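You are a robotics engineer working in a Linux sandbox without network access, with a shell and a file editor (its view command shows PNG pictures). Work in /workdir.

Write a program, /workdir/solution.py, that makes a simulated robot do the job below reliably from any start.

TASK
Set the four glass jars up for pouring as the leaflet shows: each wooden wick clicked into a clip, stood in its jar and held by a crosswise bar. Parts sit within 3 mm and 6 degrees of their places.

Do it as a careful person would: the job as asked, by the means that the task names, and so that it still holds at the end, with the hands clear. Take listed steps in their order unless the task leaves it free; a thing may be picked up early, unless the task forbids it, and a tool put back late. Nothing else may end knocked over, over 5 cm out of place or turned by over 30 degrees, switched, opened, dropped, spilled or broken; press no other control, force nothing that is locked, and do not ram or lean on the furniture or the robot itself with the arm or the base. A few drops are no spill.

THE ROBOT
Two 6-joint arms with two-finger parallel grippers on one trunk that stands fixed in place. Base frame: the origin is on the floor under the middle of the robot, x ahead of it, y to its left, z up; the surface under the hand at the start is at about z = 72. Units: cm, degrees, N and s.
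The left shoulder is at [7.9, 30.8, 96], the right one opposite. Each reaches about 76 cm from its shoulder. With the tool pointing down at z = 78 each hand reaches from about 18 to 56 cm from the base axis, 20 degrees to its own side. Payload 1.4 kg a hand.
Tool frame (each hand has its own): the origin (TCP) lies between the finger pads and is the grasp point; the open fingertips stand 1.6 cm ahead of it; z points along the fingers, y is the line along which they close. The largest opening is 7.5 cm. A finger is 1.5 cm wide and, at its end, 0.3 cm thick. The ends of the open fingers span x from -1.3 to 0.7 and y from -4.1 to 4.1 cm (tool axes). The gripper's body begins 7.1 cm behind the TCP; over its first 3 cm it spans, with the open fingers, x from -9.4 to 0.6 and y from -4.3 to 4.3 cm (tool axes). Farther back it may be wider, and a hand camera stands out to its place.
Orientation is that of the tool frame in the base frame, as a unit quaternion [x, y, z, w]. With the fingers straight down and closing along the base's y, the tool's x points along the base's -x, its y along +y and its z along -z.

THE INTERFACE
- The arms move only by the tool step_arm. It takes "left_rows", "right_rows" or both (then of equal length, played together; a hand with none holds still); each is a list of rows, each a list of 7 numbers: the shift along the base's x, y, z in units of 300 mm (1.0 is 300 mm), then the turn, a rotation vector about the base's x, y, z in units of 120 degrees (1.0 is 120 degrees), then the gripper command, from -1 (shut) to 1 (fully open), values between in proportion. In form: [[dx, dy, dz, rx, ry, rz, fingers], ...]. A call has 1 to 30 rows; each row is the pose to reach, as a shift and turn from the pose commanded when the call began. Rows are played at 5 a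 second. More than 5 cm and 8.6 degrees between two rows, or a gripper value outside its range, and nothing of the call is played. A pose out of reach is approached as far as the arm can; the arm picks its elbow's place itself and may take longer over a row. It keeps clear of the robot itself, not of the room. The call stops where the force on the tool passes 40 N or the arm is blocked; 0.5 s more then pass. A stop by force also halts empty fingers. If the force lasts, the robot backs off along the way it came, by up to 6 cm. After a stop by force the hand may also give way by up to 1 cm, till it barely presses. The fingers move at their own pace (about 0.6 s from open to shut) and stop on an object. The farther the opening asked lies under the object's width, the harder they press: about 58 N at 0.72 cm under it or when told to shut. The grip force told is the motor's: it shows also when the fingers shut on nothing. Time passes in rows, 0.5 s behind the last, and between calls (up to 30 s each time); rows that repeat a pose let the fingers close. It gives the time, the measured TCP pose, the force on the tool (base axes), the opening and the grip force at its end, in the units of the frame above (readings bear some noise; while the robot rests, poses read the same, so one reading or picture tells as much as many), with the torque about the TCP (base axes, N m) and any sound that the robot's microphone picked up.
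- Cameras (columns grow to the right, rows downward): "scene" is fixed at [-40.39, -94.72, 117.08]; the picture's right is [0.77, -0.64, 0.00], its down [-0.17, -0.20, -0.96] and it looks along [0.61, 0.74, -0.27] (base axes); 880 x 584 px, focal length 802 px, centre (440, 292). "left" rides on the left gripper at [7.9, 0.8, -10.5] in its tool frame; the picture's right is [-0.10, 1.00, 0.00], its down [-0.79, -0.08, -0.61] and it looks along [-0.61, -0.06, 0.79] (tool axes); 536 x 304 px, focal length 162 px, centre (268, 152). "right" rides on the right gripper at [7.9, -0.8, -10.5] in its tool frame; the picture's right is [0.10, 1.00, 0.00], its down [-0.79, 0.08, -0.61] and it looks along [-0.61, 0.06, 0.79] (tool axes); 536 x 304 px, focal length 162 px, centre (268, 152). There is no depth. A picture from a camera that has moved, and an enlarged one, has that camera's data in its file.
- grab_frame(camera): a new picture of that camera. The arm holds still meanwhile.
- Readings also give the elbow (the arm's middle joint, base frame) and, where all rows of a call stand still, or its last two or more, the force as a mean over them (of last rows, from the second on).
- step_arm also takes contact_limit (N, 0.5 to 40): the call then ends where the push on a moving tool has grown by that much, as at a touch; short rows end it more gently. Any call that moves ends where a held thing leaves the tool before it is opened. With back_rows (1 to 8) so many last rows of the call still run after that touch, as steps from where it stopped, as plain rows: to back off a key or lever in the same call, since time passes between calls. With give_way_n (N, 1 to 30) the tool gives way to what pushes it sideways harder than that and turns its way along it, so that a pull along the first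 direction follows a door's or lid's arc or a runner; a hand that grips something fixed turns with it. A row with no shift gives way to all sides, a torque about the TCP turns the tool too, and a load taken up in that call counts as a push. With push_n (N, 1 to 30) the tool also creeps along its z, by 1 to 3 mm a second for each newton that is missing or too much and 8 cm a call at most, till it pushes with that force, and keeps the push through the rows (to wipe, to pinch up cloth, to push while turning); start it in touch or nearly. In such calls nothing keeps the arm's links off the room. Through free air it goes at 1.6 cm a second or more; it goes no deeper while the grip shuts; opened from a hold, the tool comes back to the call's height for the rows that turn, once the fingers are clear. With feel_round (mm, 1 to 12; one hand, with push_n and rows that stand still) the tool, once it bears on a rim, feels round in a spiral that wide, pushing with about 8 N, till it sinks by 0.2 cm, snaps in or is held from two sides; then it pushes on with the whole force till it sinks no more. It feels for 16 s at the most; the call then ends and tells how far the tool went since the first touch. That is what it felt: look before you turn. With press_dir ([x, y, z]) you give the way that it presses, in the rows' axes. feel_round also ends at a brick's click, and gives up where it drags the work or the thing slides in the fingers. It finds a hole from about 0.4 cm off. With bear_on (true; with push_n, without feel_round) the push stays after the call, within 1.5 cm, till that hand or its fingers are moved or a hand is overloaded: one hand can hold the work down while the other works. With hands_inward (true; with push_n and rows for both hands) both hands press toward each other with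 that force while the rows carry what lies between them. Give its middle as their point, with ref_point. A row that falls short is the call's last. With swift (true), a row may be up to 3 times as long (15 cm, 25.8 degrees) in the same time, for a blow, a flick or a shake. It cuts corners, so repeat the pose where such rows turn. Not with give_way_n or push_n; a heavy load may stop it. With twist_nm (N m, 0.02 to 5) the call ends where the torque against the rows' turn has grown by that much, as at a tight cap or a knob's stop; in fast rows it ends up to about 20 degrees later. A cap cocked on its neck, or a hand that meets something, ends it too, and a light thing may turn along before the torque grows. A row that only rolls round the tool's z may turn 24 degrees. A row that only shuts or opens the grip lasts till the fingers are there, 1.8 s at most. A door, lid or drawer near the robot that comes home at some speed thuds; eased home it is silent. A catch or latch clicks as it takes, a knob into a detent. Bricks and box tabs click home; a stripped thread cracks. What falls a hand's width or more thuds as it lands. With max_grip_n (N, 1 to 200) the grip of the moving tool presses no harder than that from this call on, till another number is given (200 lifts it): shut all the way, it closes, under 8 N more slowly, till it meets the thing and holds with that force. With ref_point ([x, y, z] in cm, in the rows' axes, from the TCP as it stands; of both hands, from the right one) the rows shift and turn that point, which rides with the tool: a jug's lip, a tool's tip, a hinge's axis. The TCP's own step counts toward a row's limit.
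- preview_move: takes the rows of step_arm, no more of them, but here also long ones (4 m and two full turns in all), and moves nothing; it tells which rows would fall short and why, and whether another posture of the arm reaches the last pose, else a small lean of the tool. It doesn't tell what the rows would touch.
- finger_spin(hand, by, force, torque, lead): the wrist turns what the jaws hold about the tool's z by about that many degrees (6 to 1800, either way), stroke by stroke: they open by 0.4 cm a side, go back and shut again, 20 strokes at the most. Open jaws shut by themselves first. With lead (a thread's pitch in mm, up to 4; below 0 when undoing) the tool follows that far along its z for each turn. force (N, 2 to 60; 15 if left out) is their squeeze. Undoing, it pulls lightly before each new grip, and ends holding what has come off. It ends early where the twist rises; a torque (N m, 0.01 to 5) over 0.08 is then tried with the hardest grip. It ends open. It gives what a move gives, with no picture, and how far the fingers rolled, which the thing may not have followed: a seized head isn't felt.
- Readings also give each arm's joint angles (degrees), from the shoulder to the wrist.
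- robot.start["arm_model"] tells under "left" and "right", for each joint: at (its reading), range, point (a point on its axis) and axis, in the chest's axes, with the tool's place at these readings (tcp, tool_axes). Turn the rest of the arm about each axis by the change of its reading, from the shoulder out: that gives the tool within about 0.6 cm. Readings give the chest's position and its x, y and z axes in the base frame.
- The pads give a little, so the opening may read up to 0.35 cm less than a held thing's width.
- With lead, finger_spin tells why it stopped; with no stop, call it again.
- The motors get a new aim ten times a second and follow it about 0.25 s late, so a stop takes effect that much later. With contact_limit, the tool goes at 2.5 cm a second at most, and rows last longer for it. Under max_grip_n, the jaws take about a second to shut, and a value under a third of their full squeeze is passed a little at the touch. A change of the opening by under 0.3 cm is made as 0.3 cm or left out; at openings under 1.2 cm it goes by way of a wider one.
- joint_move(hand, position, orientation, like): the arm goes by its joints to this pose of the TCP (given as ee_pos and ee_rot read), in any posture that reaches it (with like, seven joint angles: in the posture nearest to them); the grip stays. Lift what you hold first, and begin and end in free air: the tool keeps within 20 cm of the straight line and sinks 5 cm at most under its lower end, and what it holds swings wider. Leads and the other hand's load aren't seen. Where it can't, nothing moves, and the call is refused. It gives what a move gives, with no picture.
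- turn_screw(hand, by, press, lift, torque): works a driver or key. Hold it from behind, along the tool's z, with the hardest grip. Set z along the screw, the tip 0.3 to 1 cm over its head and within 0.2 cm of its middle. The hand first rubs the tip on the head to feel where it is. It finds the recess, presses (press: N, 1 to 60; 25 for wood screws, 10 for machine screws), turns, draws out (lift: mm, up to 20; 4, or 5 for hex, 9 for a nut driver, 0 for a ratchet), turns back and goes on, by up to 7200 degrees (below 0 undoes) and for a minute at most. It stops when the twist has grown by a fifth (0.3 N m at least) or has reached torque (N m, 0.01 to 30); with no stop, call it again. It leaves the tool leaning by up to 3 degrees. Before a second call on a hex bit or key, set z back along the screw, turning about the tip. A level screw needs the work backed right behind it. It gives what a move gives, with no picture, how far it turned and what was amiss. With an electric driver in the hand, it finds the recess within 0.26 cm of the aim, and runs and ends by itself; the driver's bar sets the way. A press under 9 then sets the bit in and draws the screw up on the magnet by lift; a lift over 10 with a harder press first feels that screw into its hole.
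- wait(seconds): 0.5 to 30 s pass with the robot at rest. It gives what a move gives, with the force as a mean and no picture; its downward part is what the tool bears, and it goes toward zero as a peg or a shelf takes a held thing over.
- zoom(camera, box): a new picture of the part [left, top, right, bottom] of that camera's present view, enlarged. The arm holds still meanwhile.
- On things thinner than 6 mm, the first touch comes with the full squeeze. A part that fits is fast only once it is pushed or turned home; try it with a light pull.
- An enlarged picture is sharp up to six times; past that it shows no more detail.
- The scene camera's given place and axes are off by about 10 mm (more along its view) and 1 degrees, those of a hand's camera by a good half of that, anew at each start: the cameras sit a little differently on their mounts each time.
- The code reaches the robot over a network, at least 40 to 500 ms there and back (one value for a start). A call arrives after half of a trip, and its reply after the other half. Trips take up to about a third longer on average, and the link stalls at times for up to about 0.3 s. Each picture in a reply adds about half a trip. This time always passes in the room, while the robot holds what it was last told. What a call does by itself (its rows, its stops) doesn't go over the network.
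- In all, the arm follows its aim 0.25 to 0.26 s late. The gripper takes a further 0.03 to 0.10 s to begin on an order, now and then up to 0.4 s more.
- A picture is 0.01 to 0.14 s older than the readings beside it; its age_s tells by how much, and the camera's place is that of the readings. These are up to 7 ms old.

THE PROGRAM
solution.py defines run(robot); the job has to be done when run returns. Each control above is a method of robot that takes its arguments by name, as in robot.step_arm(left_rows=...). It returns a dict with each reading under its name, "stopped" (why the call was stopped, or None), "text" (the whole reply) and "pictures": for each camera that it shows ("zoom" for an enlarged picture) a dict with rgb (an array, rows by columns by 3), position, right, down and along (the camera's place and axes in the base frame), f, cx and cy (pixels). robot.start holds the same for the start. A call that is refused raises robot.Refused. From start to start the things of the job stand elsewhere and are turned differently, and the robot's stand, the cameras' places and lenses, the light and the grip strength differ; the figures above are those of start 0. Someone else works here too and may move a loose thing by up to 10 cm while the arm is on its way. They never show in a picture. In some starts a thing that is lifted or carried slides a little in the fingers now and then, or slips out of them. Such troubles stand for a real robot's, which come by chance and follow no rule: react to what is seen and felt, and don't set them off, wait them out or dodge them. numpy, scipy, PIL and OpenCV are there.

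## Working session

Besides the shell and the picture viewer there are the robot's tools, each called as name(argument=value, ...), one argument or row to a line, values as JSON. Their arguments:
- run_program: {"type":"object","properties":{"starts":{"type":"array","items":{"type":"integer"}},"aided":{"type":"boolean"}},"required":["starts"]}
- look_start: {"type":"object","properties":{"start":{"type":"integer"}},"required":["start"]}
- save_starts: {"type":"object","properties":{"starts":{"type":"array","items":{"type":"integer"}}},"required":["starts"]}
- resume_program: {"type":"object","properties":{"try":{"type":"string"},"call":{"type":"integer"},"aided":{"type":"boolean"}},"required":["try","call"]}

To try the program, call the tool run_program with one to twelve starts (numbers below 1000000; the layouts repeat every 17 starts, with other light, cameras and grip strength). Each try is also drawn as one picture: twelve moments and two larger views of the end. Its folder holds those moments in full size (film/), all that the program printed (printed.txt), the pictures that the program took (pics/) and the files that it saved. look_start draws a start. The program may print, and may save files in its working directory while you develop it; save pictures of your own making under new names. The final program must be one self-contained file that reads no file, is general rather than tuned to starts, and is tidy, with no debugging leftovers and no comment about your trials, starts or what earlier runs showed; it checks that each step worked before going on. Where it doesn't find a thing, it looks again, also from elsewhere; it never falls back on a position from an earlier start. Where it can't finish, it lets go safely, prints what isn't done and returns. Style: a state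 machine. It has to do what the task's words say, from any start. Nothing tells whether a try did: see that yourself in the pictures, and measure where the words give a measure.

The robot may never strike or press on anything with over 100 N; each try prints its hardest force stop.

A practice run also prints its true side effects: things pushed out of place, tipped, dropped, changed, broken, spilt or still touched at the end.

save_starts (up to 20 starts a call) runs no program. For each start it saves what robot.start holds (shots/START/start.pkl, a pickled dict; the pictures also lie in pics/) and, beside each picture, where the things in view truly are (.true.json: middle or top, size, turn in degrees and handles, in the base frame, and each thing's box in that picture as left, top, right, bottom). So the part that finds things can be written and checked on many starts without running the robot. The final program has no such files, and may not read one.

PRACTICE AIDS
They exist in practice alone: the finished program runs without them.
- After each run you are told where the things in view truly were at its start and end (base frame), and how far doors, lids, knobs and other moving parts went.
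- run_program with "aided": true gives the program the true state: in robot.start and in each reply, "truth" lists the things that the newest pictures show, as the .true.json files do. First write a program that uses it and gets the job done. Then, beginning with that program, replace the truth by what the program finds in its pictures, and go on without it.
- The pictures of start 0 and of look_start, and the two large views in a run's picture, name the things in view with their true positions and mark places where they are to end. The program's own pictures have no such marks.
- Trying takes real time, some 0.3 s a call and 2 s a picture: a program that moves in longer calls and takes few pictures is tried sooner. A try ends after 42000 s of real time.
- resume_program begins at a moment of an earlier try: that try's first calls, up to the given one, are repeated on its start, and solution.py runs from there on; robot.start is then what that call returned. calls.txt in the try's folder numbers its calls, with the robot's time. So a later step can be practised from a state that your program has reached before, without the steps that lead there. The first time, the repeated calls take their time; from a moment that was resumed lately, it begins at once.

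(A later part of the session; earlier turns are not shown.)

View /workdir/v/m.jpg

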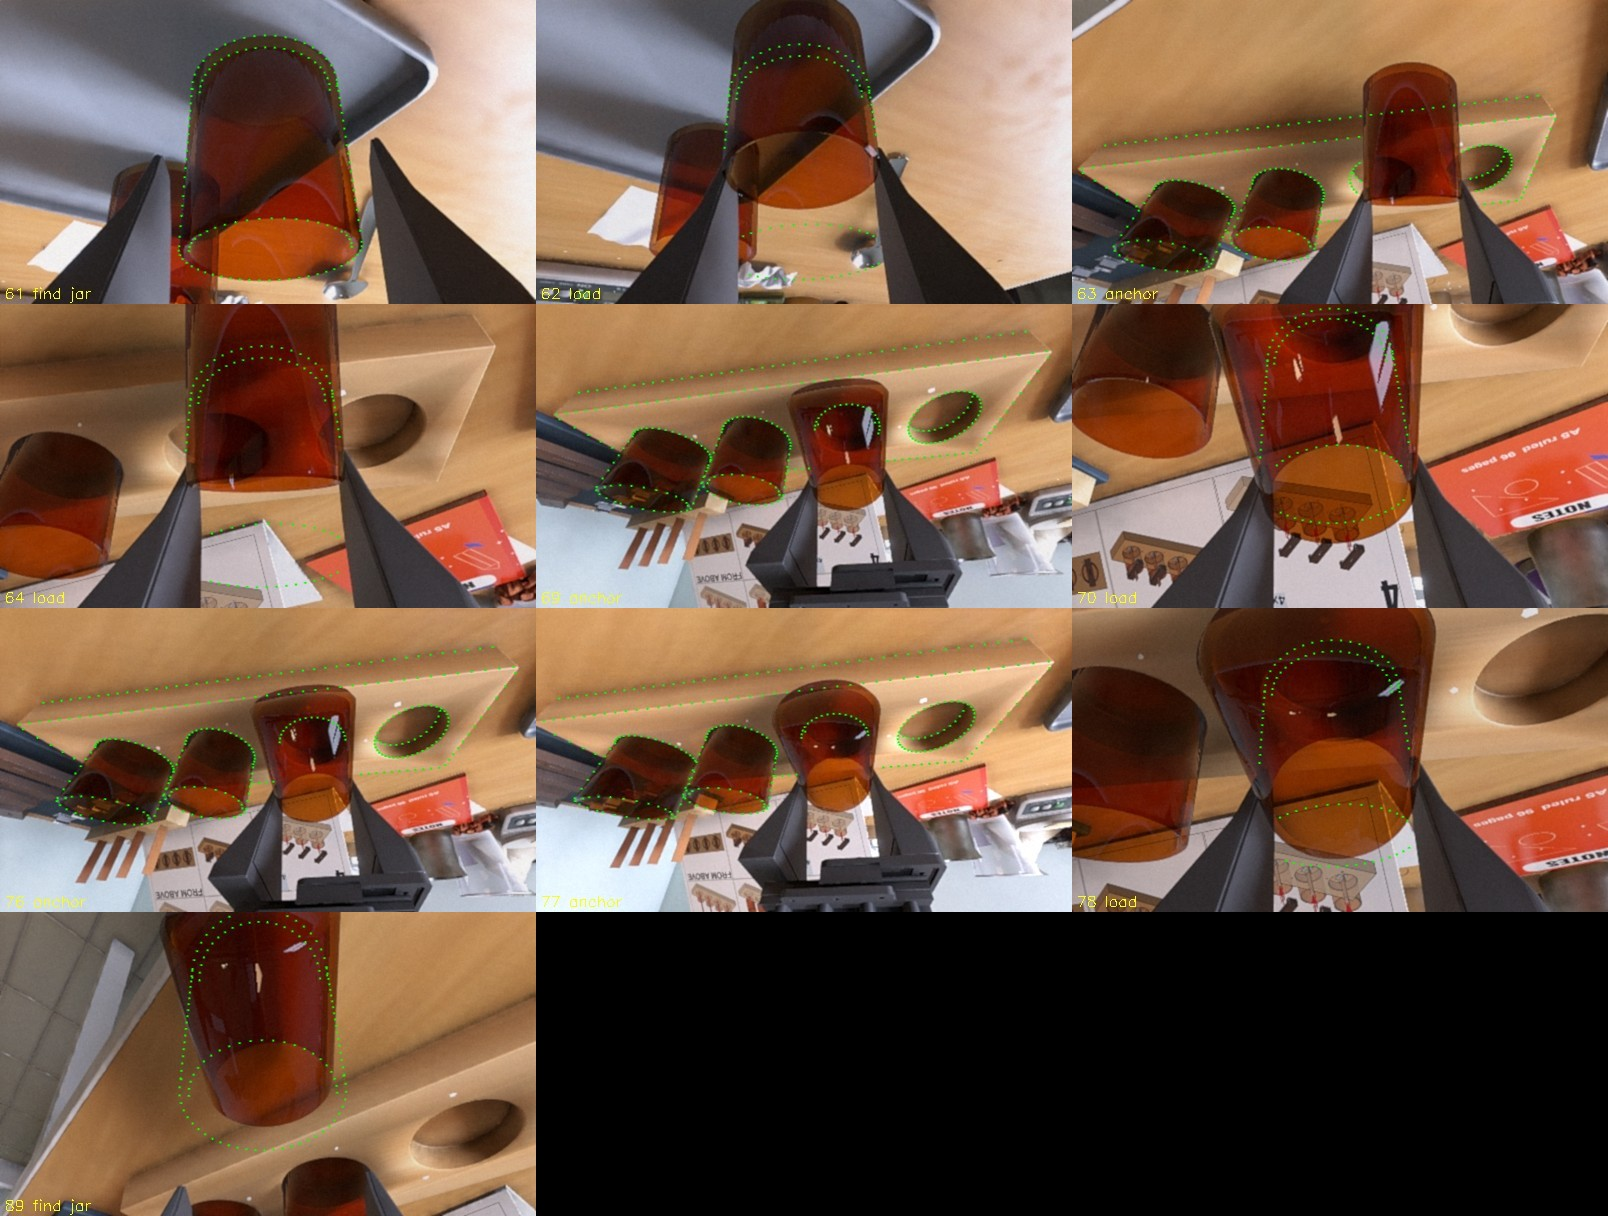

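```bash
cd /workdir && ls && wc -l src/*.py && cat src/job.py
```

```text
__pycache__
an_anchor.py
an_ident.py
an_ident2.py
an_kin.py
an_kin2.py
an_kin3.py
an_move.py
build.sh
dev.py
dm.py
dz.py
ed.py
f_fing.py
f_fing2.py
f_fing3.py
f_jar.py
f_jig.py
f_jig2.py
f_parts.py
f_rack.py
jar2.py
jar3.py
jar4.py
jar_test.py
lay.py
mont.py
old
ov.py
pics
plan_test.py
runs
scan_test.py
sheet.py
shots
slit_test.py
solution.py
src
st.py
start0
t1.py
t2.py
tip_test.py
v
   210 src/arm.py
    30 src/dbg.py
   147 src/geo.py
   107 src/hand.py
   558 src/job.py
   284 src/models.py
   278 src/scene.py
   230 src/shape.py
   234 src/sight.py
    38 src/t_body.py
    17 src/t_hyst.py
    32 src/t_ident.py
    18 src/t_j4.py
    22 src/t_kin.py
    50 src/t_move.py
    39 src/t_pics.py
    29 src/t_pics2.py
    18 src/t_ring.py
    20 src/t_snap.py
    26 src/t_survey.py
     5 src/t_tie.py
    68 src/t_wick.py
    62 src/view.py
  2522 total


class Worker:
    """The moves and looks of which the steps are made, by the hand and for the thing that are now at work."""

    def __init__(self, robot):
        self.left, self.right = self.hands = Hand(robot, "left"), Hand(robot, "right")
        self.scene = Scene()
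        self.sight, self.planner = Sight(self.scene), Planner(self.scene, self.hands)
        self.hand, self.thing, self.grasp = self.left, None, None
        self.clue = None    # a point near which something has gone missing

    def park(self, hand):
        side = np.sign(hand.shoulder[1])
        place = pose(tool_axes(30 * side), (27, 42 * side, TABLE + 26))
        if apart(hand.place, place) > 5:
            self.cross(hand, place, None)

    def travel(self, goal, opening=None):
        """Go to a pose once the other hand is out of the way."""
        self.park(self.right if self.hand is self.left else self.left)
        self.cross(self.hand, goal, opening)

    def cross(self, hand, goal, opening):
        """Go to a pose over whatever stands between, with room for the arm to sag on its way."""
        start, points = hand.place, hand_points(max(hand.width, opening or 0))
        if hand.load:
            points = np.vstack([points, apply(hand.held, hull_points(hand.load.kind))])
        for height in min(start[2, 3], goal[2, 3]) + np.arange(0, 24, 1.5):
            ways = [raised(end, max(height - end[2, 3], 0)) for end in (start, goal)]
            step = gap(*ways)
            shares = np.linspace(0, 1, 4 + int(apart(*ways) / 1.5 + np.linalg.norm(step[3:]) / 0.15))[1:-1]
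            cloud = np.vstack([apply(moved(ways[0], step * share), points) for share in shares])
            if self.scene.clearance(np.vstack([cloud, cloud - 1.4 * Z])) > 1 and cloud[:, 2].min() > TABLE + 3:
                break
        note('travel', hand.side, pz(goal @ pose(DOWN)), 'height', height, 'q', np.degrees(hand.solve(goal)[0]).round())  #D
        goals = [way for way, end in zip(ways, (start, goal)) if way[2, 3] > end[2, 3] + 0.3]
        hand.go(*goals, goal, speed=14 if hand.load else 24, opening=opening)

    def overlook(self, centre, distance=34.0, hands=None):
        """Bring a camera over a point: that of the hand with a load, or else the handiest."""
        options = []
        for hand in [self.hand] if self.hand.load else hands or self.hands:
            for yaw in (0, hand.bearing(pose(None, centre))):
                for lean in (0, 10, 20, 30):
                    axes = tool_axes(yaw, lean)
                    place = pose(axes, centre - axes @ (distance * unit((-0.25, 0, 1)) + hand.mount[:3, 3]))
                    options.append((hand.strain(place) + lean / 15 + abs(yaw) / 60, hand, place))
        cost, hand, place = min(options, key=lambda option: option[0])
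        if math.isinf(cost):
            raise Trouble("no hand can look there")
        self.hand = hand
        self.travel(place, None if hand.load else Arm.FULL)

    def anchor(self, base, half=0.0):
        if not self.sight.anchor(self.hand, base, half):
            raise Astray(base)

    def see(self, thing, half=0.4):
        if not self.sight.find(self.hand, thing, half):
            self.scene.things.remove(thing)
            self.lose(thing)
            raise Trouble(f"a {thing.kind.name} is not where it was")

    def lose(self, thing):
        thing.pocket, thing.done, self.clue = None, False, np.r_[thing.middle[:2], TABLE]
        self.scene.lost.append(thing)

    def holds(self):
        """Whether the load is still in the hand. The opening tells that of all but a wick."""
        hand = self.hand
        return abs(hand.width - hand.grasp.width) < 0.5 and (self.sight.see_load(hand) or hand.grasp.width > 0.6)

    def see_load(self):
        if not self.holds():
            raise Trouble(f"the {self.thing.kind.name} is not seen in the hand")

    def foot(self):
        return self.hand.held[:3, 3]

    def steer(self, point, target, within, measure, landing=False, rounds=4):
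        """Look and trim in turn, till a point of the tool is over the target."""
        for attempt in range(rounds + 1):
            measure()
            error = np.linalg.norm(self.hand.miss(point(), target(), landing))
            note('steer', error, self.hand.miss(point(), target(), landing))  #D
            if error < (within * (1 + 0.2 * attempt) if attempt < rounds else 2 * within + 0.25):
                return
            if attempt < rounds:
                self.hand.trim(point(), target(), 0.8 * within, landing)
        raise Trouble(f"the {self.hand.side} hand does not come to its place")

    def settle(self, seat, within, measure):
        """Land the load on its seat, and again till it stands close enough. False if it does not go down."""
        hand = self.hand
        for attempt in range(5):
            self.steer(self.foot, lambda: seat[:3, 3], 0.7 * within, measure, True, 2)
            hand.land(self.foot(), seat[2, 3])
            measure()
            self.see_load()
            note('landed', deg(gap(seat, hand.carried)), hand.force)  #D
            if hand.carried[2, 3] > seat[2, 3] + 0.5:
                return False
            hand.ground(seat[2, 3])
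            note('grounded', gap(seat, hand.carried)[:2])  #D
            if apart(seat, hand.carried) < within * (1 + 0.15 * attempt) or attempt == 4:
                return True
            hand.go(hand.bringing(raised(seat, 0.45)), speed=3, free=False)

    def plug(self, seat, lip, measure):
        """Lower the load onto a seat that guides it from the height of its lip on. False if it does not go down."""
        hand = self.hand
        self.steer(self.foot, lambda: apply(seat, (lip - 0.1) * Z), 0.07, measure, True)
        hand.land(self.foot(), seat[2, 3] + lip - 0.4, 1.0)
        note('entered', deg(gap(seat, hand.carried)))  #D
        hand.go(hand.bringing(raised(seat, -0.25)), speed=2.5, free=False)
        measure()
        self.see_load()
        note('seated', deg(gap(seat, hand.carried)), hand.force)  #D
        return hand.carried[2, 3] < seat[2, 3] + 0.4

    def take(self):
        """Shut the fingers on the thing, which then lies square between them."""
        hand, thing = self.hand, self.thing
        note('grasp error', deg(gap(thing.place @ self.grasp.tool, hand.place)))  #D
        hand.grasp, hand.held = self.grasp, inverse(hand.place) @ thing.place
        hand.grip(0, 6, max_grip_n=thing.kind.force)
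        if abs(hand.width - self.grasp.width) > 0.5:
            raise Trouble(f"the fingers did not shut on the {thing.kind.name}")
        hand.held, hand.load, thing.pocket = hand.squared(), thing, None
        self.scene.things.remove(thing)

    def let_go(self):
        hand, thing, grasp = self.hand, self.thing, self.hand.grasp
        hand.relax()
        hand.grip(min(grasp.opening, max(grasp.width + 1.2, 2.4)), 5)
        thing.place, hand.load = hand.carried, None
        self.scene.things.append(thing)
        if grasp.release is not None:
            thing.place = thing.place @ inverse(grasp.release)
            hand.go(hand.place @ shift(0, 0, -3), speed=5, free=False)
        hand.go(raised(hand.place, thing.kind.hover), speed=7)

    def over_clip(self, clip, height):
        """The pose of the tool that holds the wick upright over a clip's plate."""
        return self.hand.bringing(raised(upright(*clip.place[:3, 3], heading(clip.place)), Clip.BASE + height))

    def thread(self, clip, attempt):
        """Lower the wick into a clip's slit. True if it rests there close enough to the middle."""
        hand = self.hand

        def offset():
            return apply(inverse(clip.place), hand.carried[:3, 3])

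        def along_slit():
            across, aim = clip.place[:2, 1], apply(clip.place, 0.35 * Z)
            return aim + np.r_[across * (across @ hand.miss(self.foot(), aim, True)), 0]

        self.steer(self.foot, lambda: clip.place[:3, 3], 0.12, lambda: self.see(clip))
        hand.go(self.over_clip(clip, 0.85), speed=3, free=False)
        self.see(clip, 1.0)
        note('funnel', offset())  #D
        if abs(offset()[1]) > 0.2:
            return False
        self.steer(self.foot, along_slit, 0.09, lambda: self.see(clip, 1.0), True, 1)
        hand.land(self.foot(), clip.place[2, 3] + Clip.REST)
        self.see(clip, 1.0)
        note('slit', offset())  #D
        if offset()[2] > 0.6:
            return False
        hand.ground(clip.place[2, 3] + Clip.REST)
        along = self.sight.wick_in(clip)
        note('slit grounded', offset(), 'seen', along)  #D
        if along is not None:
            hand.correct(clip.place[:3, 0] * (along - offset()[0]))
        within = 0.02 * attempt - 0.05 if along is None else 0.01 * attempt + 0.075
        return abs(offset()[0]) < within and abs(offset()[1]) < 0.15

    def press(self):
        """Push the held wick down ever harder, till it snaps or the wrist gives way."""
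        hand, q = self.hand, self.hand.q
        for force in (8, 12, 16, 20, 24, 28):
            hand.bear(q, self.foot(), [force - 2, force, force])
            if "snap" in hand.heard or np.abs(hand.q - q)[3:].max() > math.radians(2):
                break
        note('pressed', force, hand.heard, hand.force, np.degrees(hand.q - q))  #D
        hand.bear(q, self.foot(), [0.6 * force, 0.3 * force, 0])
        hand.relax()

    def recast(self, kind):
        """The held wick has gained a clip, or has left it behind."""
        hand, scene, foot = self.hand, self.scene, self.hand.carried
        if kind is WICK:
            scene.enter(CLIP, upright(*foot[:2, 3], scene.floor(CLIP, foot[:3, 3]), heading(foot)))
        else:
            scene.things = [thing for thing in scene.things if thing.kind is not CLIP or apart(thing.place, foot) > 1.2]
        self.thing.kind, self.thing.tried = kind, []
        grasp = min(kind.grasps, key=lambda grasp: np.linalg.norm(gap(grasp.tool, hand.grasp.tool)))
        hand.grasp, hand.held = grasp, hand.held @ shift(0, 0, Clip.BASE if kind is WICK else -Clip.BASE)

    def check(self, thing):
        """See whether a thing at a pocket stands as it should, and note that."""
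        seat = self.scene.seat(thing.kind, thing.pocket)
        seen = self.sight.find(self.hand, thing, 0.6, 0.46)
        askew = 0 if thing.kind is JAR else wrap(heading(thing.place) - heading(seat), 180)
        level = abs(thing.place[2, 3] - seat[2, 3]) < 0.45 and tilt(thing.place) < 4
        thing.done = seen and level and apart(seat, thing.place) < 0.24 and abs(askew) < 4
        note('RESULT', thing.kind.name, thing.pocket, gap(seat, thing.place)[:3], tilt(thing.place), askew, thing.done)  #D
        return thing.done

    def amiss(self, things, place):
        """Those things at a pocket that fail the check from two points beside a pose, where a wick's face shows."""
        along = self.scene.jig.place[:3, 0]
        along = along * np.sign(along @ (self.hand.shoulder - place[:3, 3]))
        for distance in (5.5, 8):
            if things:
                self.travel(pose(None, distance * along + 1.5 * Z) @ place)
                self.anchor(self.scene.jig, 2.5)
                things = [thing for thing in things if not self.check(thing)]
        return things


class Job(Worker):
    """The state machine. Each state is a method that gives the next state."""
    STEPS = [(JAR, pocket) for pocket in (3, 2, 1, 0)] + [(kind, pocket) for kind in (STALK, BAR) for pocket in range(4)]
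    PATIENCE = 16   # so many rounds are given to one step

    def __init__(self, robot):
        super().__init__(robot)
        self.refused = robot.Refused
        self.kind, self.pocket = self.STEPS[0]
        self.target, self.trouble, self.reviewed = None, None, False
        self.rounds, self.searches = Counter(), Counter()
        self.posts = {}     # for each pocket, the hand that last worked there and its pose over the jig

    def run(self):
        state = self.explore
        while state:
            note('==', state.__name__, DBG.clock)  #D
            try:
                state = state()
            except (Trouble, self.refused) as trouble:
                note('TROUBLE', str(trouble))  #D
                print(trouble)
                self.trouble, state = trouble, self.recover

    @property
    def step(self):
        return self.kind, self.pocket

    def explore(self):
        """Calibrate the cameras; find the jig with the left one and the mat with the right one."""
        scene, places = self.scene, []
        for hand, y, kind, guess in ((self.left, 30, JIG, upright(45, 18, TABLE, -90)),
                                     (self.right, -17, KIT, upright(50, -15, TABLE, 0))):
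            calibrated, place = False, None
            for ahead, aside in ((0, 0), (5, -7), (-4, 6), (7, 5), (-4, -8)):
                hand.go(pose(tool_axes(), (33 + ahead, y + aside, TABLE + 28)), speed=24, opening=Arm.FULL)
                calibrated = calibrated or hand.calibrate()
                place = self.sight.discover(hand, kind, guess, (18, 22)) if calibrated else None
                if place is not None:
                    break
            else:
                print(f"the {kind.name} is not found")
                return self.finish
            places.append(place)
        post = self.left.told[:3, 3]
        scene.jig, scene.kit = Thing(JIG, places[0]), Thing(KIT, places[1])
        scene.things += [Thing(WICK, place) for place in scene.homes(WICK)]
        centre = apply(scene.kit.place, Kit.MIDDLE)
        self.overlook(centre, hands=[self.right])
        self.anchor(scene.kit, 3)
        note('before', pz(scene.jig.place), pz(scene.kit.place))  #D
        self.sight.tie(self.right, self.left, post)
        note('after', pz(scene.jig.place), pz(scene.kit.place))  #D
        self.sight.scan(self.right, centre, (BAR, CLIP))
        return self.choose

    def choose(self):
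        """Take the leaflet's next step that is not done yet, and the easiest thing for it."""
        scene = self.scene
        hopeless = [pocket for (_, pocket), rounds in self.rounds.items() if rounds > self.PATIENCE]
        todo = [step for step in self.STEPS if not scene.seated(*step) and step[1] not in hopeless]
        if not todo:
            return self.finish if self.reviewed else self.review
        self.kind, self.pocket = todo[0]
        self.rounds[self.step] += 1
        if self.kind is JAR and not self.searches[self.step]:
            return self.search
        wrong = [thing for thing in scene.things if thing.pocket == self.pocket and not thing.done]
        wanted = [scene.loose(self.kind)]
        if self.kind is STALK and scene.loose(WICK):
            wanted += [scene.loose(WICK), scene.loose(CLIP)]
        for things in [[max(wrong, key=lambda thing: thing.kind.seat)]] if wrong else wanted:
            cost, hand, self.thing, self.grasp = self.planner.fetching(things, self.pocket)
            if hand:
                self.hand = hand
                note('chosen', self.pocket, hand.side, self.thing.kind.name, cost, pz(self.thing.place), 'lean', tilt(self.grasp.tool @ pose(DOWN)))  #D
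                return self.pull if scene.racked(self.thing) else self.fetch
        return self.search

    def search(self):
        """Look for things near a clue, or else where such things lie, each time from elsewhere."""
        scene, count = self.scene, self.searches[self.step]
        self.searches[self.step] += 1
        mat, jig = apply(scene.kit.place, Kit.MIDDLE), scene.jig.place[:3, 3] - 4 * X
        tray = apply(scene.jig.place, (-8, 0, 0)) + 22 * Y
        centres = [tray, tray, jig] if self.kind is JAR else [mat, (mat + jig) / 2, jig]
        centre = centres[count % 3] if self.clue is None else self.clue
        centre, self.clue = centre + turn(Z, 140 * count) @ X * min(count, 4), None
        self.overlook(centre, 36 - 3 * (count % 4))
        self.anchor(scene.bases(centre)[0], 3)
        loads = [self.hand.load.kind] if self.hand.load else []
        kinds = [JAR] if self.kind is JAR else [STALK] * (scene.missing(STALK) > len(loads)) + [BAR, CLIP]
        for kind in (JAR,) if self.kind is JAR else (STALK, WICK, BAR):
            self.sight.visit_homes(self.hand, centre, kind)
        self.sight.scan(self.hand, centre, kinds)
        return self.resume

    def resume(self):
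        if self.clue is not None:
            return self.search
        return self.deliver if self.hand.load else self.choose

    def fetch(self):
        """Take a thing that stands free."""
        hand, thing, kind, scene = self.hand, self.thing, self.thing.kind, self.scene
        planned = thing.place
        self.travel(thing.hover(self.grasp), self.grasp.opening)
        on_tray = kind is JAR and scene.beside_jig(thing.middle) > 3
        if not on_tray:
            self.sight.orient(hand, thing.middle, 2.5)
        self.see(thing, 2.5)
        if on_tray and tilt(thing.place) < 5:
            thing.place = hand.level(thing.place, TABLE + TRAY)
            scene.stands.append(thing.place)
        if np.linalg.norm(gap(planned, thing.place) / np.repeat([2.2, 0.35], 3)) > 1:
            self.clue = np.r_[thing.middle[:2], TABLE]
            return self.resume
        if np.linalg.norm(gap(hand.place, thing.hover(self.grasp)) / np.repeat([0.4, 0.04], 3)) > 1:
            hand.go(thing.hover(self.grasp), speed=10)
            self.see(thing, 0.8)
        hand.go(thing.place @ self.grasp.tool)
        self.steer(lambda: Z / 2, lambda: apply(thing.place @ self.grasp.tool, Z / 2), 0.15 if kind is STALK else 0.2,
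                   lambda: self.see(thing))
        self.take()
        hand.go(raised(hand.place, kind.lift), speed=5)
        return self.deliver

    def pull(self):
        """Draw a wick out of the rack, square to its slot."""
        hand, wick, kit = self.hand, self.thing, self.scene.kit
        goal, point = wick.place @ self.grasp.tool, apply(inverse(self.grasp.tool), 2 * Z)
        self.travel(raised(goal, WICK.hover), self.grasp.opening)
        self.anchor(kit, 2.5)
        hand.go(raised(goal, WICK.hover - 0.6), speed=8)
        self.anchor(kit)
        hand.go(goal)
        self.anchor(kit)
        if np.linalg.norm(gap(hand.place, goal)[3:]) > math.radians(1.0):
            hand.go(goal)
        self.steer(lambda: point, lambda: apply(wick.place, 2 * Z), 0.1, lambda: self.anchor(kit))
        self.take()
        gripped = hand.q
        hand.go(raised(hand.place, 4.5), speed=4, free=False)
        if not self.sight.anchor(hand, kit) or hand.carried[2, 3] < wick.place[2, 3] + 2.8:
            hand.follow(np.linspace(hand.q, gripped, 9)[1:], free=False)
            hand.grip(self.grasp.opening)
            hand.load = None
            self.scene.things.append(wick)
            raise Trouble("the wick did not come out of the rack")
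        return self.deliver

    def deliver(self):
        """See what is held and send it on: a wick to a clip, the rest to the pocket or to a spot for the other hand."""
        hand, thing, planner = self.hand, self.thing, self.planner
        if thing.kind in (WICK, STALK):
            self.sight.see_load(hand)
            kind = STALK if self.sight.clip_on(hand) > (0.42 if thing.kind is STALK else 0.6) else WICK
            if kind is not thing.kind:
                self.recast(kind)
        self.see_load()
        patient = self.rounds[self.step] <= self.PATIENCE
        if thing.kind is WICK:
            return self.click if patient else self.abandon
        direct, self.target = math.inf, None
        ready = thing.kind is self.kind and (thing.kind is not BAR or self.scene.seated(STALK, self.pocket))
        if patient and ready and len(thing.tried) % 3 < 2:
            direct, self.target = planner.seating(hand, thing, hand.hold, self.pocket)
        note('seating', direct)  #D
        if direct < Planner.RELAY + 0.5:
            return self.install
        relay, spot = planner.relaying(hand, thing, hand.hold, self.pocket)
        note('relaying', relay)  #D
        if direct < relay + Planner.RELAY:
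            return self.install
        if spot is None:
            raise Trouble(f"there is no place for the {thing.kind.name}")
        self.target = spot
        return self.set_down

    def click(self):
        """Push the wick into a clip till it snaps."""
        hand, scene = self.hand, self.scene
        cost, place, clip = self.planner.clicking(hand, self.thing, hand.hold, scene.ready_clips() or scene.loose(CLIP))
        if math.isinf(cost):
            self.rounds[self.step] += 1
            return self.search
        clip.place = place
        self.travel(self.over_clip(clip, 3.4))
        self.sight.orient(hand, clip.middle, 2.5)
        self.see(clip, 2.5)
        if tilt(clip.place) > 10:
            raise Trouble("the clip does not lie flat")
        self.sight.see_tip(hand)
        self.see_load()
        hand.heard, presses = "", 0
        for attempt in range(7):
            hand.go(self.over_clip(clip, 1.9), speed=5)
            if "snap" in hand.heard or presses == 2:
                break
            if self.thread(clip, attempt):
                presses += 1
                self.press()
        if "snap" not in hand.heard:
            clip.tried.append(hand.grasp)
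            raise Trouble("the wick did not click")
        self.recast(STALK)
        hand.go(self.over_clip(clip, 3), speed=5)
        return self.deliver

    def set_down(self):
        """Stand the load on a free spot. A spot at which this fails is not used again."""
        hand, thing, scene, point = self.hand, self.thing, self.scene, self.target[:3, 3]
        scene.blocked.append(self.target)
        self.travel(hand.bringing(raised(self.target, thing.kind.lift)))
        self.sight.orient(hand, point, 2.5)
        self.see_load()
        hand.go(hand.bringing(raised(self.target, 0.5)))
        if not self.settle(self.target, 0.7, lambda: self.sight.orient(hand, point)):
            raise Trouble(f"the {thing.kind.name} does not come down on the table")
        self.let_go()
        self.see(thing, 1.2 if hand.grasp.release is None else 3.0)
        scene.blocked.pop()
        thing.tried = []
        return self.choose

    def install(self):
        """Put the load in its place at the pocket."""
        hand, thing, kind, jig, seat = self.hand, self.thing, self.thing.kind, self.scene.jig, self.target

        def over(height):
            return hand.bringing(raised(seat, height))

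        def measure():
            self.anchor(jig)

        stalk = self.scene.at_pocket(STALK, self.pocket)
        if kind is BAR and self.amiss([stalk], over(kind.approach)):
            raise Trouble("the wick does not stand ready for its bar")
        self.travel(over(kind.approach))
        self.anchor(jig, 2.5)
        self.see_load()
        hand.go(over(kind.entry + 0.6))
        if kind is JAR:
            down = self.plug(seat, kind.entry, measure)
        elif kind is STALK:
            self.steer(self.foot, lambda: seat[:3, 3], 0.4, measure)
            hand.go(over(0.6))
            down = self.settle(seat, 0.11, measure)
        else:
            self.steer(self.foot, lambda: apply(stalk.place, Stalk.HEIGHT * Z), 0.13, measure)
            hand.go(over(1.0), speed=3, free=False)
            down = self.plug(seat, Bar.SLAB, measure)
        if not down:
            raise Trouble(f"the {kind.name} does not go down to its place")
        thing.pocket = self.pocket
        self.let_go()
        return self.inspect

    def inspect(self):
        """See that the thing sits at its place, and that a bar holds its wick."""
        hand, thing, scene = self.hand, self.thing, self.scene
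        if thing.kind is JAR:
            self.anchor(scene.jig)
            amiss = not self.check(thing)
        else:
            self.posts[self.pocket] = hand, inverse(scene.jig.place) @ hand.place
            amiss = self.amiss(scene.inserts(self.pocket), hand.place)
        if amiss:
            thing.done = False
            raise Trouble(f"the {thing.kind.name} does not sit right")
        return self.choose

    def review(self):
        """Look the whole work over once more; what is amiss is done again."""
        scene = self.scene
        self.reviewed = True
        for pocket, (self.hand, post) in sorted(self.posts.items()):
            if scene.seated(BAR, pocket) and self.amiss(scene.inserts(pocket), scene.jig.place @ post):
                scene.at_pocket(BAR, pocket).done = self.reviewed = False
        return self.choose

    def recover(self):
        """After trouble: see what the hand still holds, and get it clear."""
        hand, trouble = self.hand, self.trouble
        self.rounds[self.step] += 1
        if self.rounds[self.step] > self.PATIENCE + 8 or self.scene.jig is None:
            return self.finish
        if self.thing:
            self.thing.tried.append(self.grasp)
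        hand.relax()
        if hand.load and not isinstance(trouble, Slip):
            hand.go(raised(hand.place, 4), speed=4, free=False)
            if self.holds():
                if self.rounds[self.step] > self.PATIENCE + 4:
                    return self.abandon
                return self.relocate if isinstance(trouble, Astray) else self.resume
        if hand.load:
            hand.load.place = hand.carried
            self.lose(hand.load)
            hand.load = None
        hand.grip(min(max(hand.opening, hand.width + 1.2, 2.4), Arm.FULL))
        hand.go(raised(hand.place, max(TABLE + 15 - hand.place[2, 3], 1)), speed=7)
        return self.relocate if isinstance(trouble, Astray) else self.resume

    def relocate(self):
        """Look for the jig or the mat from farther off; it may have been moved."""
        base, count = self.trouble.base, self.rounds[self.step]
        centre = apply(base.place, Kit.MIDDLE if base.kind is KIT else (0, 0, 0))
        self.overlook(centre + turn(Z, 140 * count) @ X * 4)
        self.hand.offset = np.zeros(3)
        if not self.sight.anchor(self.hand, base, 3):
            place = self.sight.discover(self.hand, base.kind, base.place, (12, 12))
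            if place is None:
                raise Astray(base)
            self.scene.move_base(base, place)
        return self.resume

    def abandon(self):
        """Lower the load onto what lies under it and let go."""
        hand, foot = self.hand, self.hand.carried[:3, 3]
        hand.go(raised(hand.place, self.scene.floor(self.thing.kind, foot) - foot[2]), speed=4, free=False)
        self.let_go()
        return self.choose

    def finish(self):
        """Get the hands clear and tell what is not done."""
        for hand in self.hands if self.scene.jig else ():
            with suppress(Trouble, self.refused):
                self.park(hand)
        undone = [f"{kind.name} at pocket {pocket + 1}" for kind, pocket in self.STEPS if not self.scene.seated(kind, pocket)]
        print("not done: " + ", ".join(undone) if undone else "all four jars are set up")


def run(robot):
    robot = Spy(robot)  #D
    Job(robot).run()
```

```bash
cd /workdir && cat src/sight.py
```

```text
class Sight:
    """Finds the things with the hands' cameras and keeps the scene and the hands' poses true."""
    GOOD = 0.52
    THREADED = Threaded()

    def __init__(self, scene):
        self.scene, self.latest = scene, None

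    def look(self, hand, points=None, margin=1.0, hide=()):
        """A picture without the hand's load."""
        load = [apply(hand.carried, hand.load.kind.shape.corners)] if hand.load else []
        self.latest = hand.look(points, margin, load + list(hide))
        return self.latest

    def shape_of(self, kind, place):
        """What shows of a thing at this pose."""
        scene = self.scene
        if kind is JIG:
            return Jig([thing.pocket for thing in scene.things if thing.kind is JAR and thing.pocket is not None])
        if kind is JAR and distances(apply(place, Z), scene.jig.place, JIG.bulk) == 0:
            return Jig.JAR
        if kind is STALK and any(thing.kind is BAR and apart(thing.place, place) < 1 for thing in scene.things):
            return self.THREADED
        return kind.shape

    def discover(self, hand, kind, guess, half):
        """Search widely for the jig or the mat. Gives its pose, or None."""
        view, shape = self.look(hand), self.shape_of(kind, guess)
        yaws = range(-48, 49, 4) if kind is JIG else range(-24, 25, 4)
        fits = candidates(view, shape, guess, (3, 3, 1.5, 4, 4, 5), half, yaws, 14, 0.7)
        for fit in fits if kind is KIT else ():
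            grid = np.mgrid[Kit.NEAR + 1:-2:1.0, 1 - Kit.SIDE:Kit.SIDE:1.0, MAT:1].reshape(3, -1).T
            pixels = view.project(apply(fit.place, grid))
            blue = view.warmth(pixels[view.shows(pixels)]) < 0
            fit.score *= min(1.0, 0.35 + blue.sum() / max(len(blue), 100))
        fit = best(fits)
        show('discover', view, (shape, fit.place))  #D
        note('discover', kind.name, fit.score, fit.count, pz(fit.place), np.sort([f.score for f in fits])[-4:])  #D
        return hand.level(fit.place, TABLE) if fit.score > 0.58 and tilt(fit.place) < 9 else None

    def anchor(self, hand, base, half=0.0):
        """Mend the hand's pose by the jig or the mat. False if too little of it is seen.

        Both have a repeating pattern, so a fit must be the better the farther it would move the hand.
        """
        def mended(fit):
            return base.place @ inverse(fit.place) @ hand.place

        def worth(fit):
            step = gap(hand.place, mended(fit))
            likely = apart(hand.told, mended(fit)) < 4.5 and np.linalg.norm(step[3:]) < 0.14
            return likely * fit.score - 0.04 * max(np.linalg.norm(step[:3]) - 1, 0)

        fronts = [thing.corners for thing in self.scene.things
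                  if thing.pocket is not None and (thing.kind is BAR or base.kind is KIT)]
        view, shape = self.look(hand, base.corners, 1.5, fronts), self.shape_of(base.kind, base.place)
        fits = [locate(view, shape, base.place, base.kind.spread, wide, (-4, 0, 4)) for wide in {0.0, half}]
        if max(map(worth, fits)) < 0.6:
            fits += candidates(view, shape, base.place, base.kind.spread, 4.0, (-6, -3, 0, 3, 6), 8, 0.4)
        fit = max(fits, key=worth)
        show('anchor', view, (shape, fit.place))  #D
        note('anchor', hand.side, base.kind.name, fit.score, fit.count, deg(gap(hand.place, mended(fit))), 'fix', deg(np.r_[hand.offset, hand.twist]))  #D
        if worth(fit) < 0.5:
            return False
        hand.mend(mended(fit))
        return True

    def orient(self, hand, point, half=0.0):
        """Mend the hand's pose by what lies nearer to a point, the jig or the mat, or else by the other."""
        return any(self.anchor(hand, base, half) for base in self.scene.bases(point))

    def tie(self, hand, other, post):
        """The hand knows the mat; the other hand has found the jig from the point post. Make the two agree.

        A hand's place is read well, but not its turn, so the line between the two hands tells how all is turned.
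        """
        scene, view = self.scene, self.look(hand)
        fit = locate(view, JIG.shape, scene.jig.place, JIG.spread, 5.0, range(-9, 10, 3), 6)
        flat = upright(*fit.place[:2, 3], TABLE, heading(fit.place))
        show('tie', view, (JIG.shape, fit.place)); note('tie', fit.score, deg(gap(scene.jig.place, fit.place)))  #D
        if fit.score > 0.6:
            place = track([view], JIG.shape, flat, (2, 2, 0.02, 0.05, 0.05, 3), (6, 3, 2), fit.place).place
            agree = scene.jig.place @ inverse(upright(*place[:2, 3], TABLE, heading(place)))
            seen, read = (between(post, point) for point in (apply(agree, hand.place[:3, 3]), hand.told[:3, 3]))
            swing = read @ inverse(seen)
            note('swing', pz(swing), 'left over', gap(swing @ agree @ hand.place, hand.told)[:3])  #D
            for who, base, change in ((other, scene.jig, swing), (hand, scene.kit, swing @ agree)):
                who.mend(change @ who.place)
                scene.move_base(base, change @ base.place)

    def rest(self, view, kind, fit):
        """Try whether a thing that fits badly lies in another way: flat, leaning or on its side."""
        thing, least = Thing(kind, fit.place), max(fit.score + 0.06, 0.6)
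        flat = upright(0, 0, max(self.scene.floor(kind, thing.middle) - MAT / 2, TABLE + MAT / 2), heading(fit.place))
        rests = [] if thing.fallen and kind is not BAR else [np.eye(4)] * (tilt(fit.place) > 4) + kind.slants
        rests += kind.falls if thing.fallen or kind is BAR else []
        for rest in rests if fit.score < 0.7 else ():
            for yaw in (0, 180):
                guess = Thing(kind, flat @ pose(turn(Z, yaw)) @ rest)
                place = shift(*(thing.middle - guess.middle)[:2], 0) @ guess.place
                other = best(candidates(view, kind.shape, place, kind.spread, 1.1 + kind.bulk[3] / 10, (-8, 0, 8), 2))
                if other.score > least:
                    fit, least = other, other.score
        return fit

    def flatten(self, view, kind, shape, fit):
        """A small thing's tilt and distance show poorly: have it stand flat if that fits as well."""
        height = self.scene.floor(kind, fit.place[:3, 3])
        if kind is JAR or tilt(fit.place) > (18 if kind is BAR else 8) or abs(fit.place[2, 3] - height) > 0.6:
            return fit
        flat = upright(*fit.place[:2, 3], height, heading(fit.place))
        level = track([view], shape, flat, (1, 1, 0.02, 0.5, 0.5, 5), (4, 2, 2), fit.place)
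        note('  flatten', fit.score, level.score, pz(fit.place), pz(level.place))  #D
        return level if level.score > fit.score - 0.05 else fit

    def find(self, hand, thing, half=0.4, least=GOOD):
        """See a thing again, within half of where it was. False if it is not there."""
        kind, view = thing.kind, self.look(hand, thing.corners, 0.5 + half)
        shape = self.shape_of(kind, thing.place)
        fit = locate(view, shape, thing.place, kind.spread, half, (0,) if kind is JAR else (-5, 0, 5))
        fit = self.flatten(view, kind, shape, self.rest(view, kind, fit) if half > 1 else fit)
        show('find ' + kind.name, view, (shape, fit.place))  #D
        note('find', kind.name, fit.score, fit.count, deg(gap(thing.place, fit.place)), 'at', pz(fit.place))  #D
        if fit.score > least:
            thing.place = fit.place
        return fit.score > least

    def see_load(self, hand):
        """See how the load sits in the fingers, in which it may have slid. False if it is not seen there."""
        kind, square = hand.load.kind, hand.squared()
        corners, edge_on = apply(hand.carried, kind.shape.corners), kind in (WICK, STALK)
        view, shape = hand.look(np.vstack([corners, corners - Z]), 1.0), self.shape_of(kind, hand.carried)
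        spread = (0.15, 0.1, 0.15, 0.7, 1.0, 0.7) if edge_on else (0.4, 0.15, 0.4, 1.5, 3, 1.5)
        fit = track([view], shape, hand.place @ square, spread, (10, 6, 3, 2), hand.carried, hand.place)
        if fit.score < 0.62 and kind is not WICK:
            slides = [shift(x, 0, z) for x in (-0.5, 0.5) for z in (-0.5, 0, 0.5, 1)]
            slides += [pose(turn(Y, angle)) for angle in (-12, -8, -4, 4, 8, 12)]
            guesses = [raised(hand.place @ square, -drop) for drop in (-0.5, 0.5, 1, 1.5, 2, 2.5)]
            guesses += [] if edge_on else [hand.place @ slide @ square for slide in slides]
            other = best([track([view], shape, guess, spread, (10, 6, 3, 2), None, hand.place) for guess in guesses])
            fit = other if other.score > fit.score + 0.05 else fit
        show('load', view, (shape, fit.place))  #D
        note('load', kind.name, fit.score, fit.count, deg(gap(hand.carried, fit.place)), 'in hand', deg(gap(inverse(hand.grasp.tool), inverse(hand.place) @ fit.place)), 'width', hand.width)  #D
        if fit.score > 0.45:
            hand.held = inverse(hand.place) @ fit.place
        return fit.score > 0.45

    def see_tip(self, hand):
        """See by where the wood ends whether the held wick has slid. Against other wood that does not show."""
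        zs, view = np.arange(4.0, -2.6, -0.03), hand.look(apply(hand.carried, [4 * Z, -2.6 * Z]), 1.0)
        edge = Wick.HALF * np.sign(apply(inverse(hand.carried), view.eye[:3, 3])[0])
        grid = np.stack(np.broadcast_arrays(edge, np.array([-0.3, 0.3, -0.07, 0, 0.07]), zs[:, None]), -1)
        pixels = view.project(apply(hand.carried, grid))
        behind, middle = (part.max(1) for part in np.split(view.warmth(pixels), [2], 1))
        wood = np.median(middle[:60])
        votes = np.sign(middle - (behind + wood) / 2 + 0.08) * (view.shows(pixels).all(1) & (behind < wood - 0.25))
        end = 1 + np.cumsum(votes).argmax()
        show('tip', view, (WICK.shape, hand.carried)); note('tip', zs[end - 1], votes[:end][-15:].sum(), votes[end:][:15].sum())  #D
        if votes[:end][-15:].sum() > 12 and votes[end:][:15].sum() < -12 and abs(zs[end]) > 0.45:
            hand.correct(zs[end] * Z)

    def wick_in(self, clip):
        """How far the wick in a clip's slit lies off its middle, by where the wood ends. None if that is not seen."""
        view, xs = self.latest, np.arange(0.2, 1.05, 0.01)
        side = np.sign(apply(inverse(clip.place), view.eye[:3, 3])[0])
        grid = np.stack(np.broadcast_arrays(side * xs[:, None], np.linspace(-0.04, 0.04, 5), Clip.REST), -1)
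        warmth = view.warmth(view.project(apply(clip.place, grid))).mean(1)
        drops = np.convolve(warmth, np.sign(np.arange(-5, 6)) / 5, "valid")
        return side * (xs[5 + drops.argmax()] - 0.63) if drops.max() > 0.12 else None

    def clip_on(self, hand):
        """How well a clip is seen on the foot of the held wick."""
        view = hand.look(apply(hand.carried, CLIP.shape.corners), 1.0)
        fit = best([track([view], CLIP.shape, hand.carried @ shift(x, 0, z), (0.2, 0.2, 0.2, 2, 2, 2), (8, 4, 2))
                    for x in (-0.25, 0, 0.25) for z in (-0.3, 0, 0.2)])
        show('clip on', view, (CLIP.shape, fit.place)); note('clip on', hand.load.kind.name, fit.score, deg(gap(hand.carried, fit.place)))  #D
        return fit.score

    def survey(self, hand, centre):
        """(picture, middle, half size) for each quarter of the table round a point, and for the whole."""
        parts = [(centre + (x, y, 0), (7, 10)) for x in (-6, 6) for y in (-9, 9)] + [(centre, (14, 20))]
        shots = [(self.look(hand, middle + rectangle(-x, x, -y, y, 0), 2.8), middle, (x, y))
                 for middle, (x, y) in parts]
        for shot in shots:  #D
            show('survey', shot[0])  #D
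        note('survey centre', centre)  #D
        return shots

    def spot(self, shots, kind, rest):
        """Fits of things of one kind that lie in one way; rest is their pose on the ground."""
        rough, fits, views, shape = [], [], [shot[0] for shot in shots], kind.shape
        yaws = range(0, 360 if tilt(rest) > 45 else 1 if kind is JAR else 180, kind.step)
        for view, middle, half in shots:
            guess = upright(*middle[:2], TABLE + MAT / 2, 0) @ rest
            cell = 1.2 * max(shape.cell, 1.2 / float(view.scale(apply(guess, shape.middle))))
            rough += sweep(view, shape, guess, half, yaws, cell, 8)
        for start in sorted(rough, key=lambda fit: -fit.score)[:24]:
            middle, corners = apply(start.place, shape.middle), apply(start.place, shape.corners)
            if any(np.linalg.norm(middle - apply(f.place, shape.middle)) < 2 and f.score > 0.68 for f in fits):
                continue
            view = max(views, key=lambda v: v.shows(v.project(corners)).mean() + v.f / 1e4)
            fit = track([view], shape, start.place, kind.spread, (7, 4, 2))
            fit = polish(view, shape, fit, start.place, kind.spread)
            if fit.score > 0.4:
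                fits.append(self.flatten(view, kind, shape, self.rest(view, kind, fit)))
        return sorted((fit for fit in fits if fit.score > 0.56), key=lambda fit: -fit.score)

    def scan(self, hand, centre, kinds):
        """Enter all things of these kinds that lie round a point."""
        scene, shots = self.scene, self.survey(hand, centre)
        for kind in kinds:
            seen = []
            for rest in [np.eye(4), *kind.falls]:
                for fit in self.spot(shots, kind, rest):
                    middle = Thing(kind, fit.place).middle
                    if len(seen) < 4 and all(distances(middle, thing.place, kind.bulk) > 0.5 for thing in seen):
                        seen += filter(None, [scene.enter(kind, fit.place)])
                        note('scan', kind.name, fit.score, pz(fit.place))  #D
                if scene.missing(kind) <= 0:
                    break
            unseen = sorted(set(scene.loose(kind)) - set(seen), key=lambda t: np.linalg.norm(t.middle - centre))
            for thing in unseen[:max(-scene.missing(kind), 0)]:
                scene.things.remove(thing)
            show('scan', shots[4][0], *[(kind.shape, t.place) for t in seen])  #D

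    def visit_homes(self, hand, centre, kind):
        """Look for a missing thing in the rack or at the pockets near a point."""
        for place in self.scene.homes(kind):
            thing = Thing(kind, place)
            if self.scene.missing(kind) > 0 and apart(place, pose(None, centre)) < 14:
                if self.find(hand, thing, 1.2, 0.62):
                    self.scene.enter(kind, thing.place)
```

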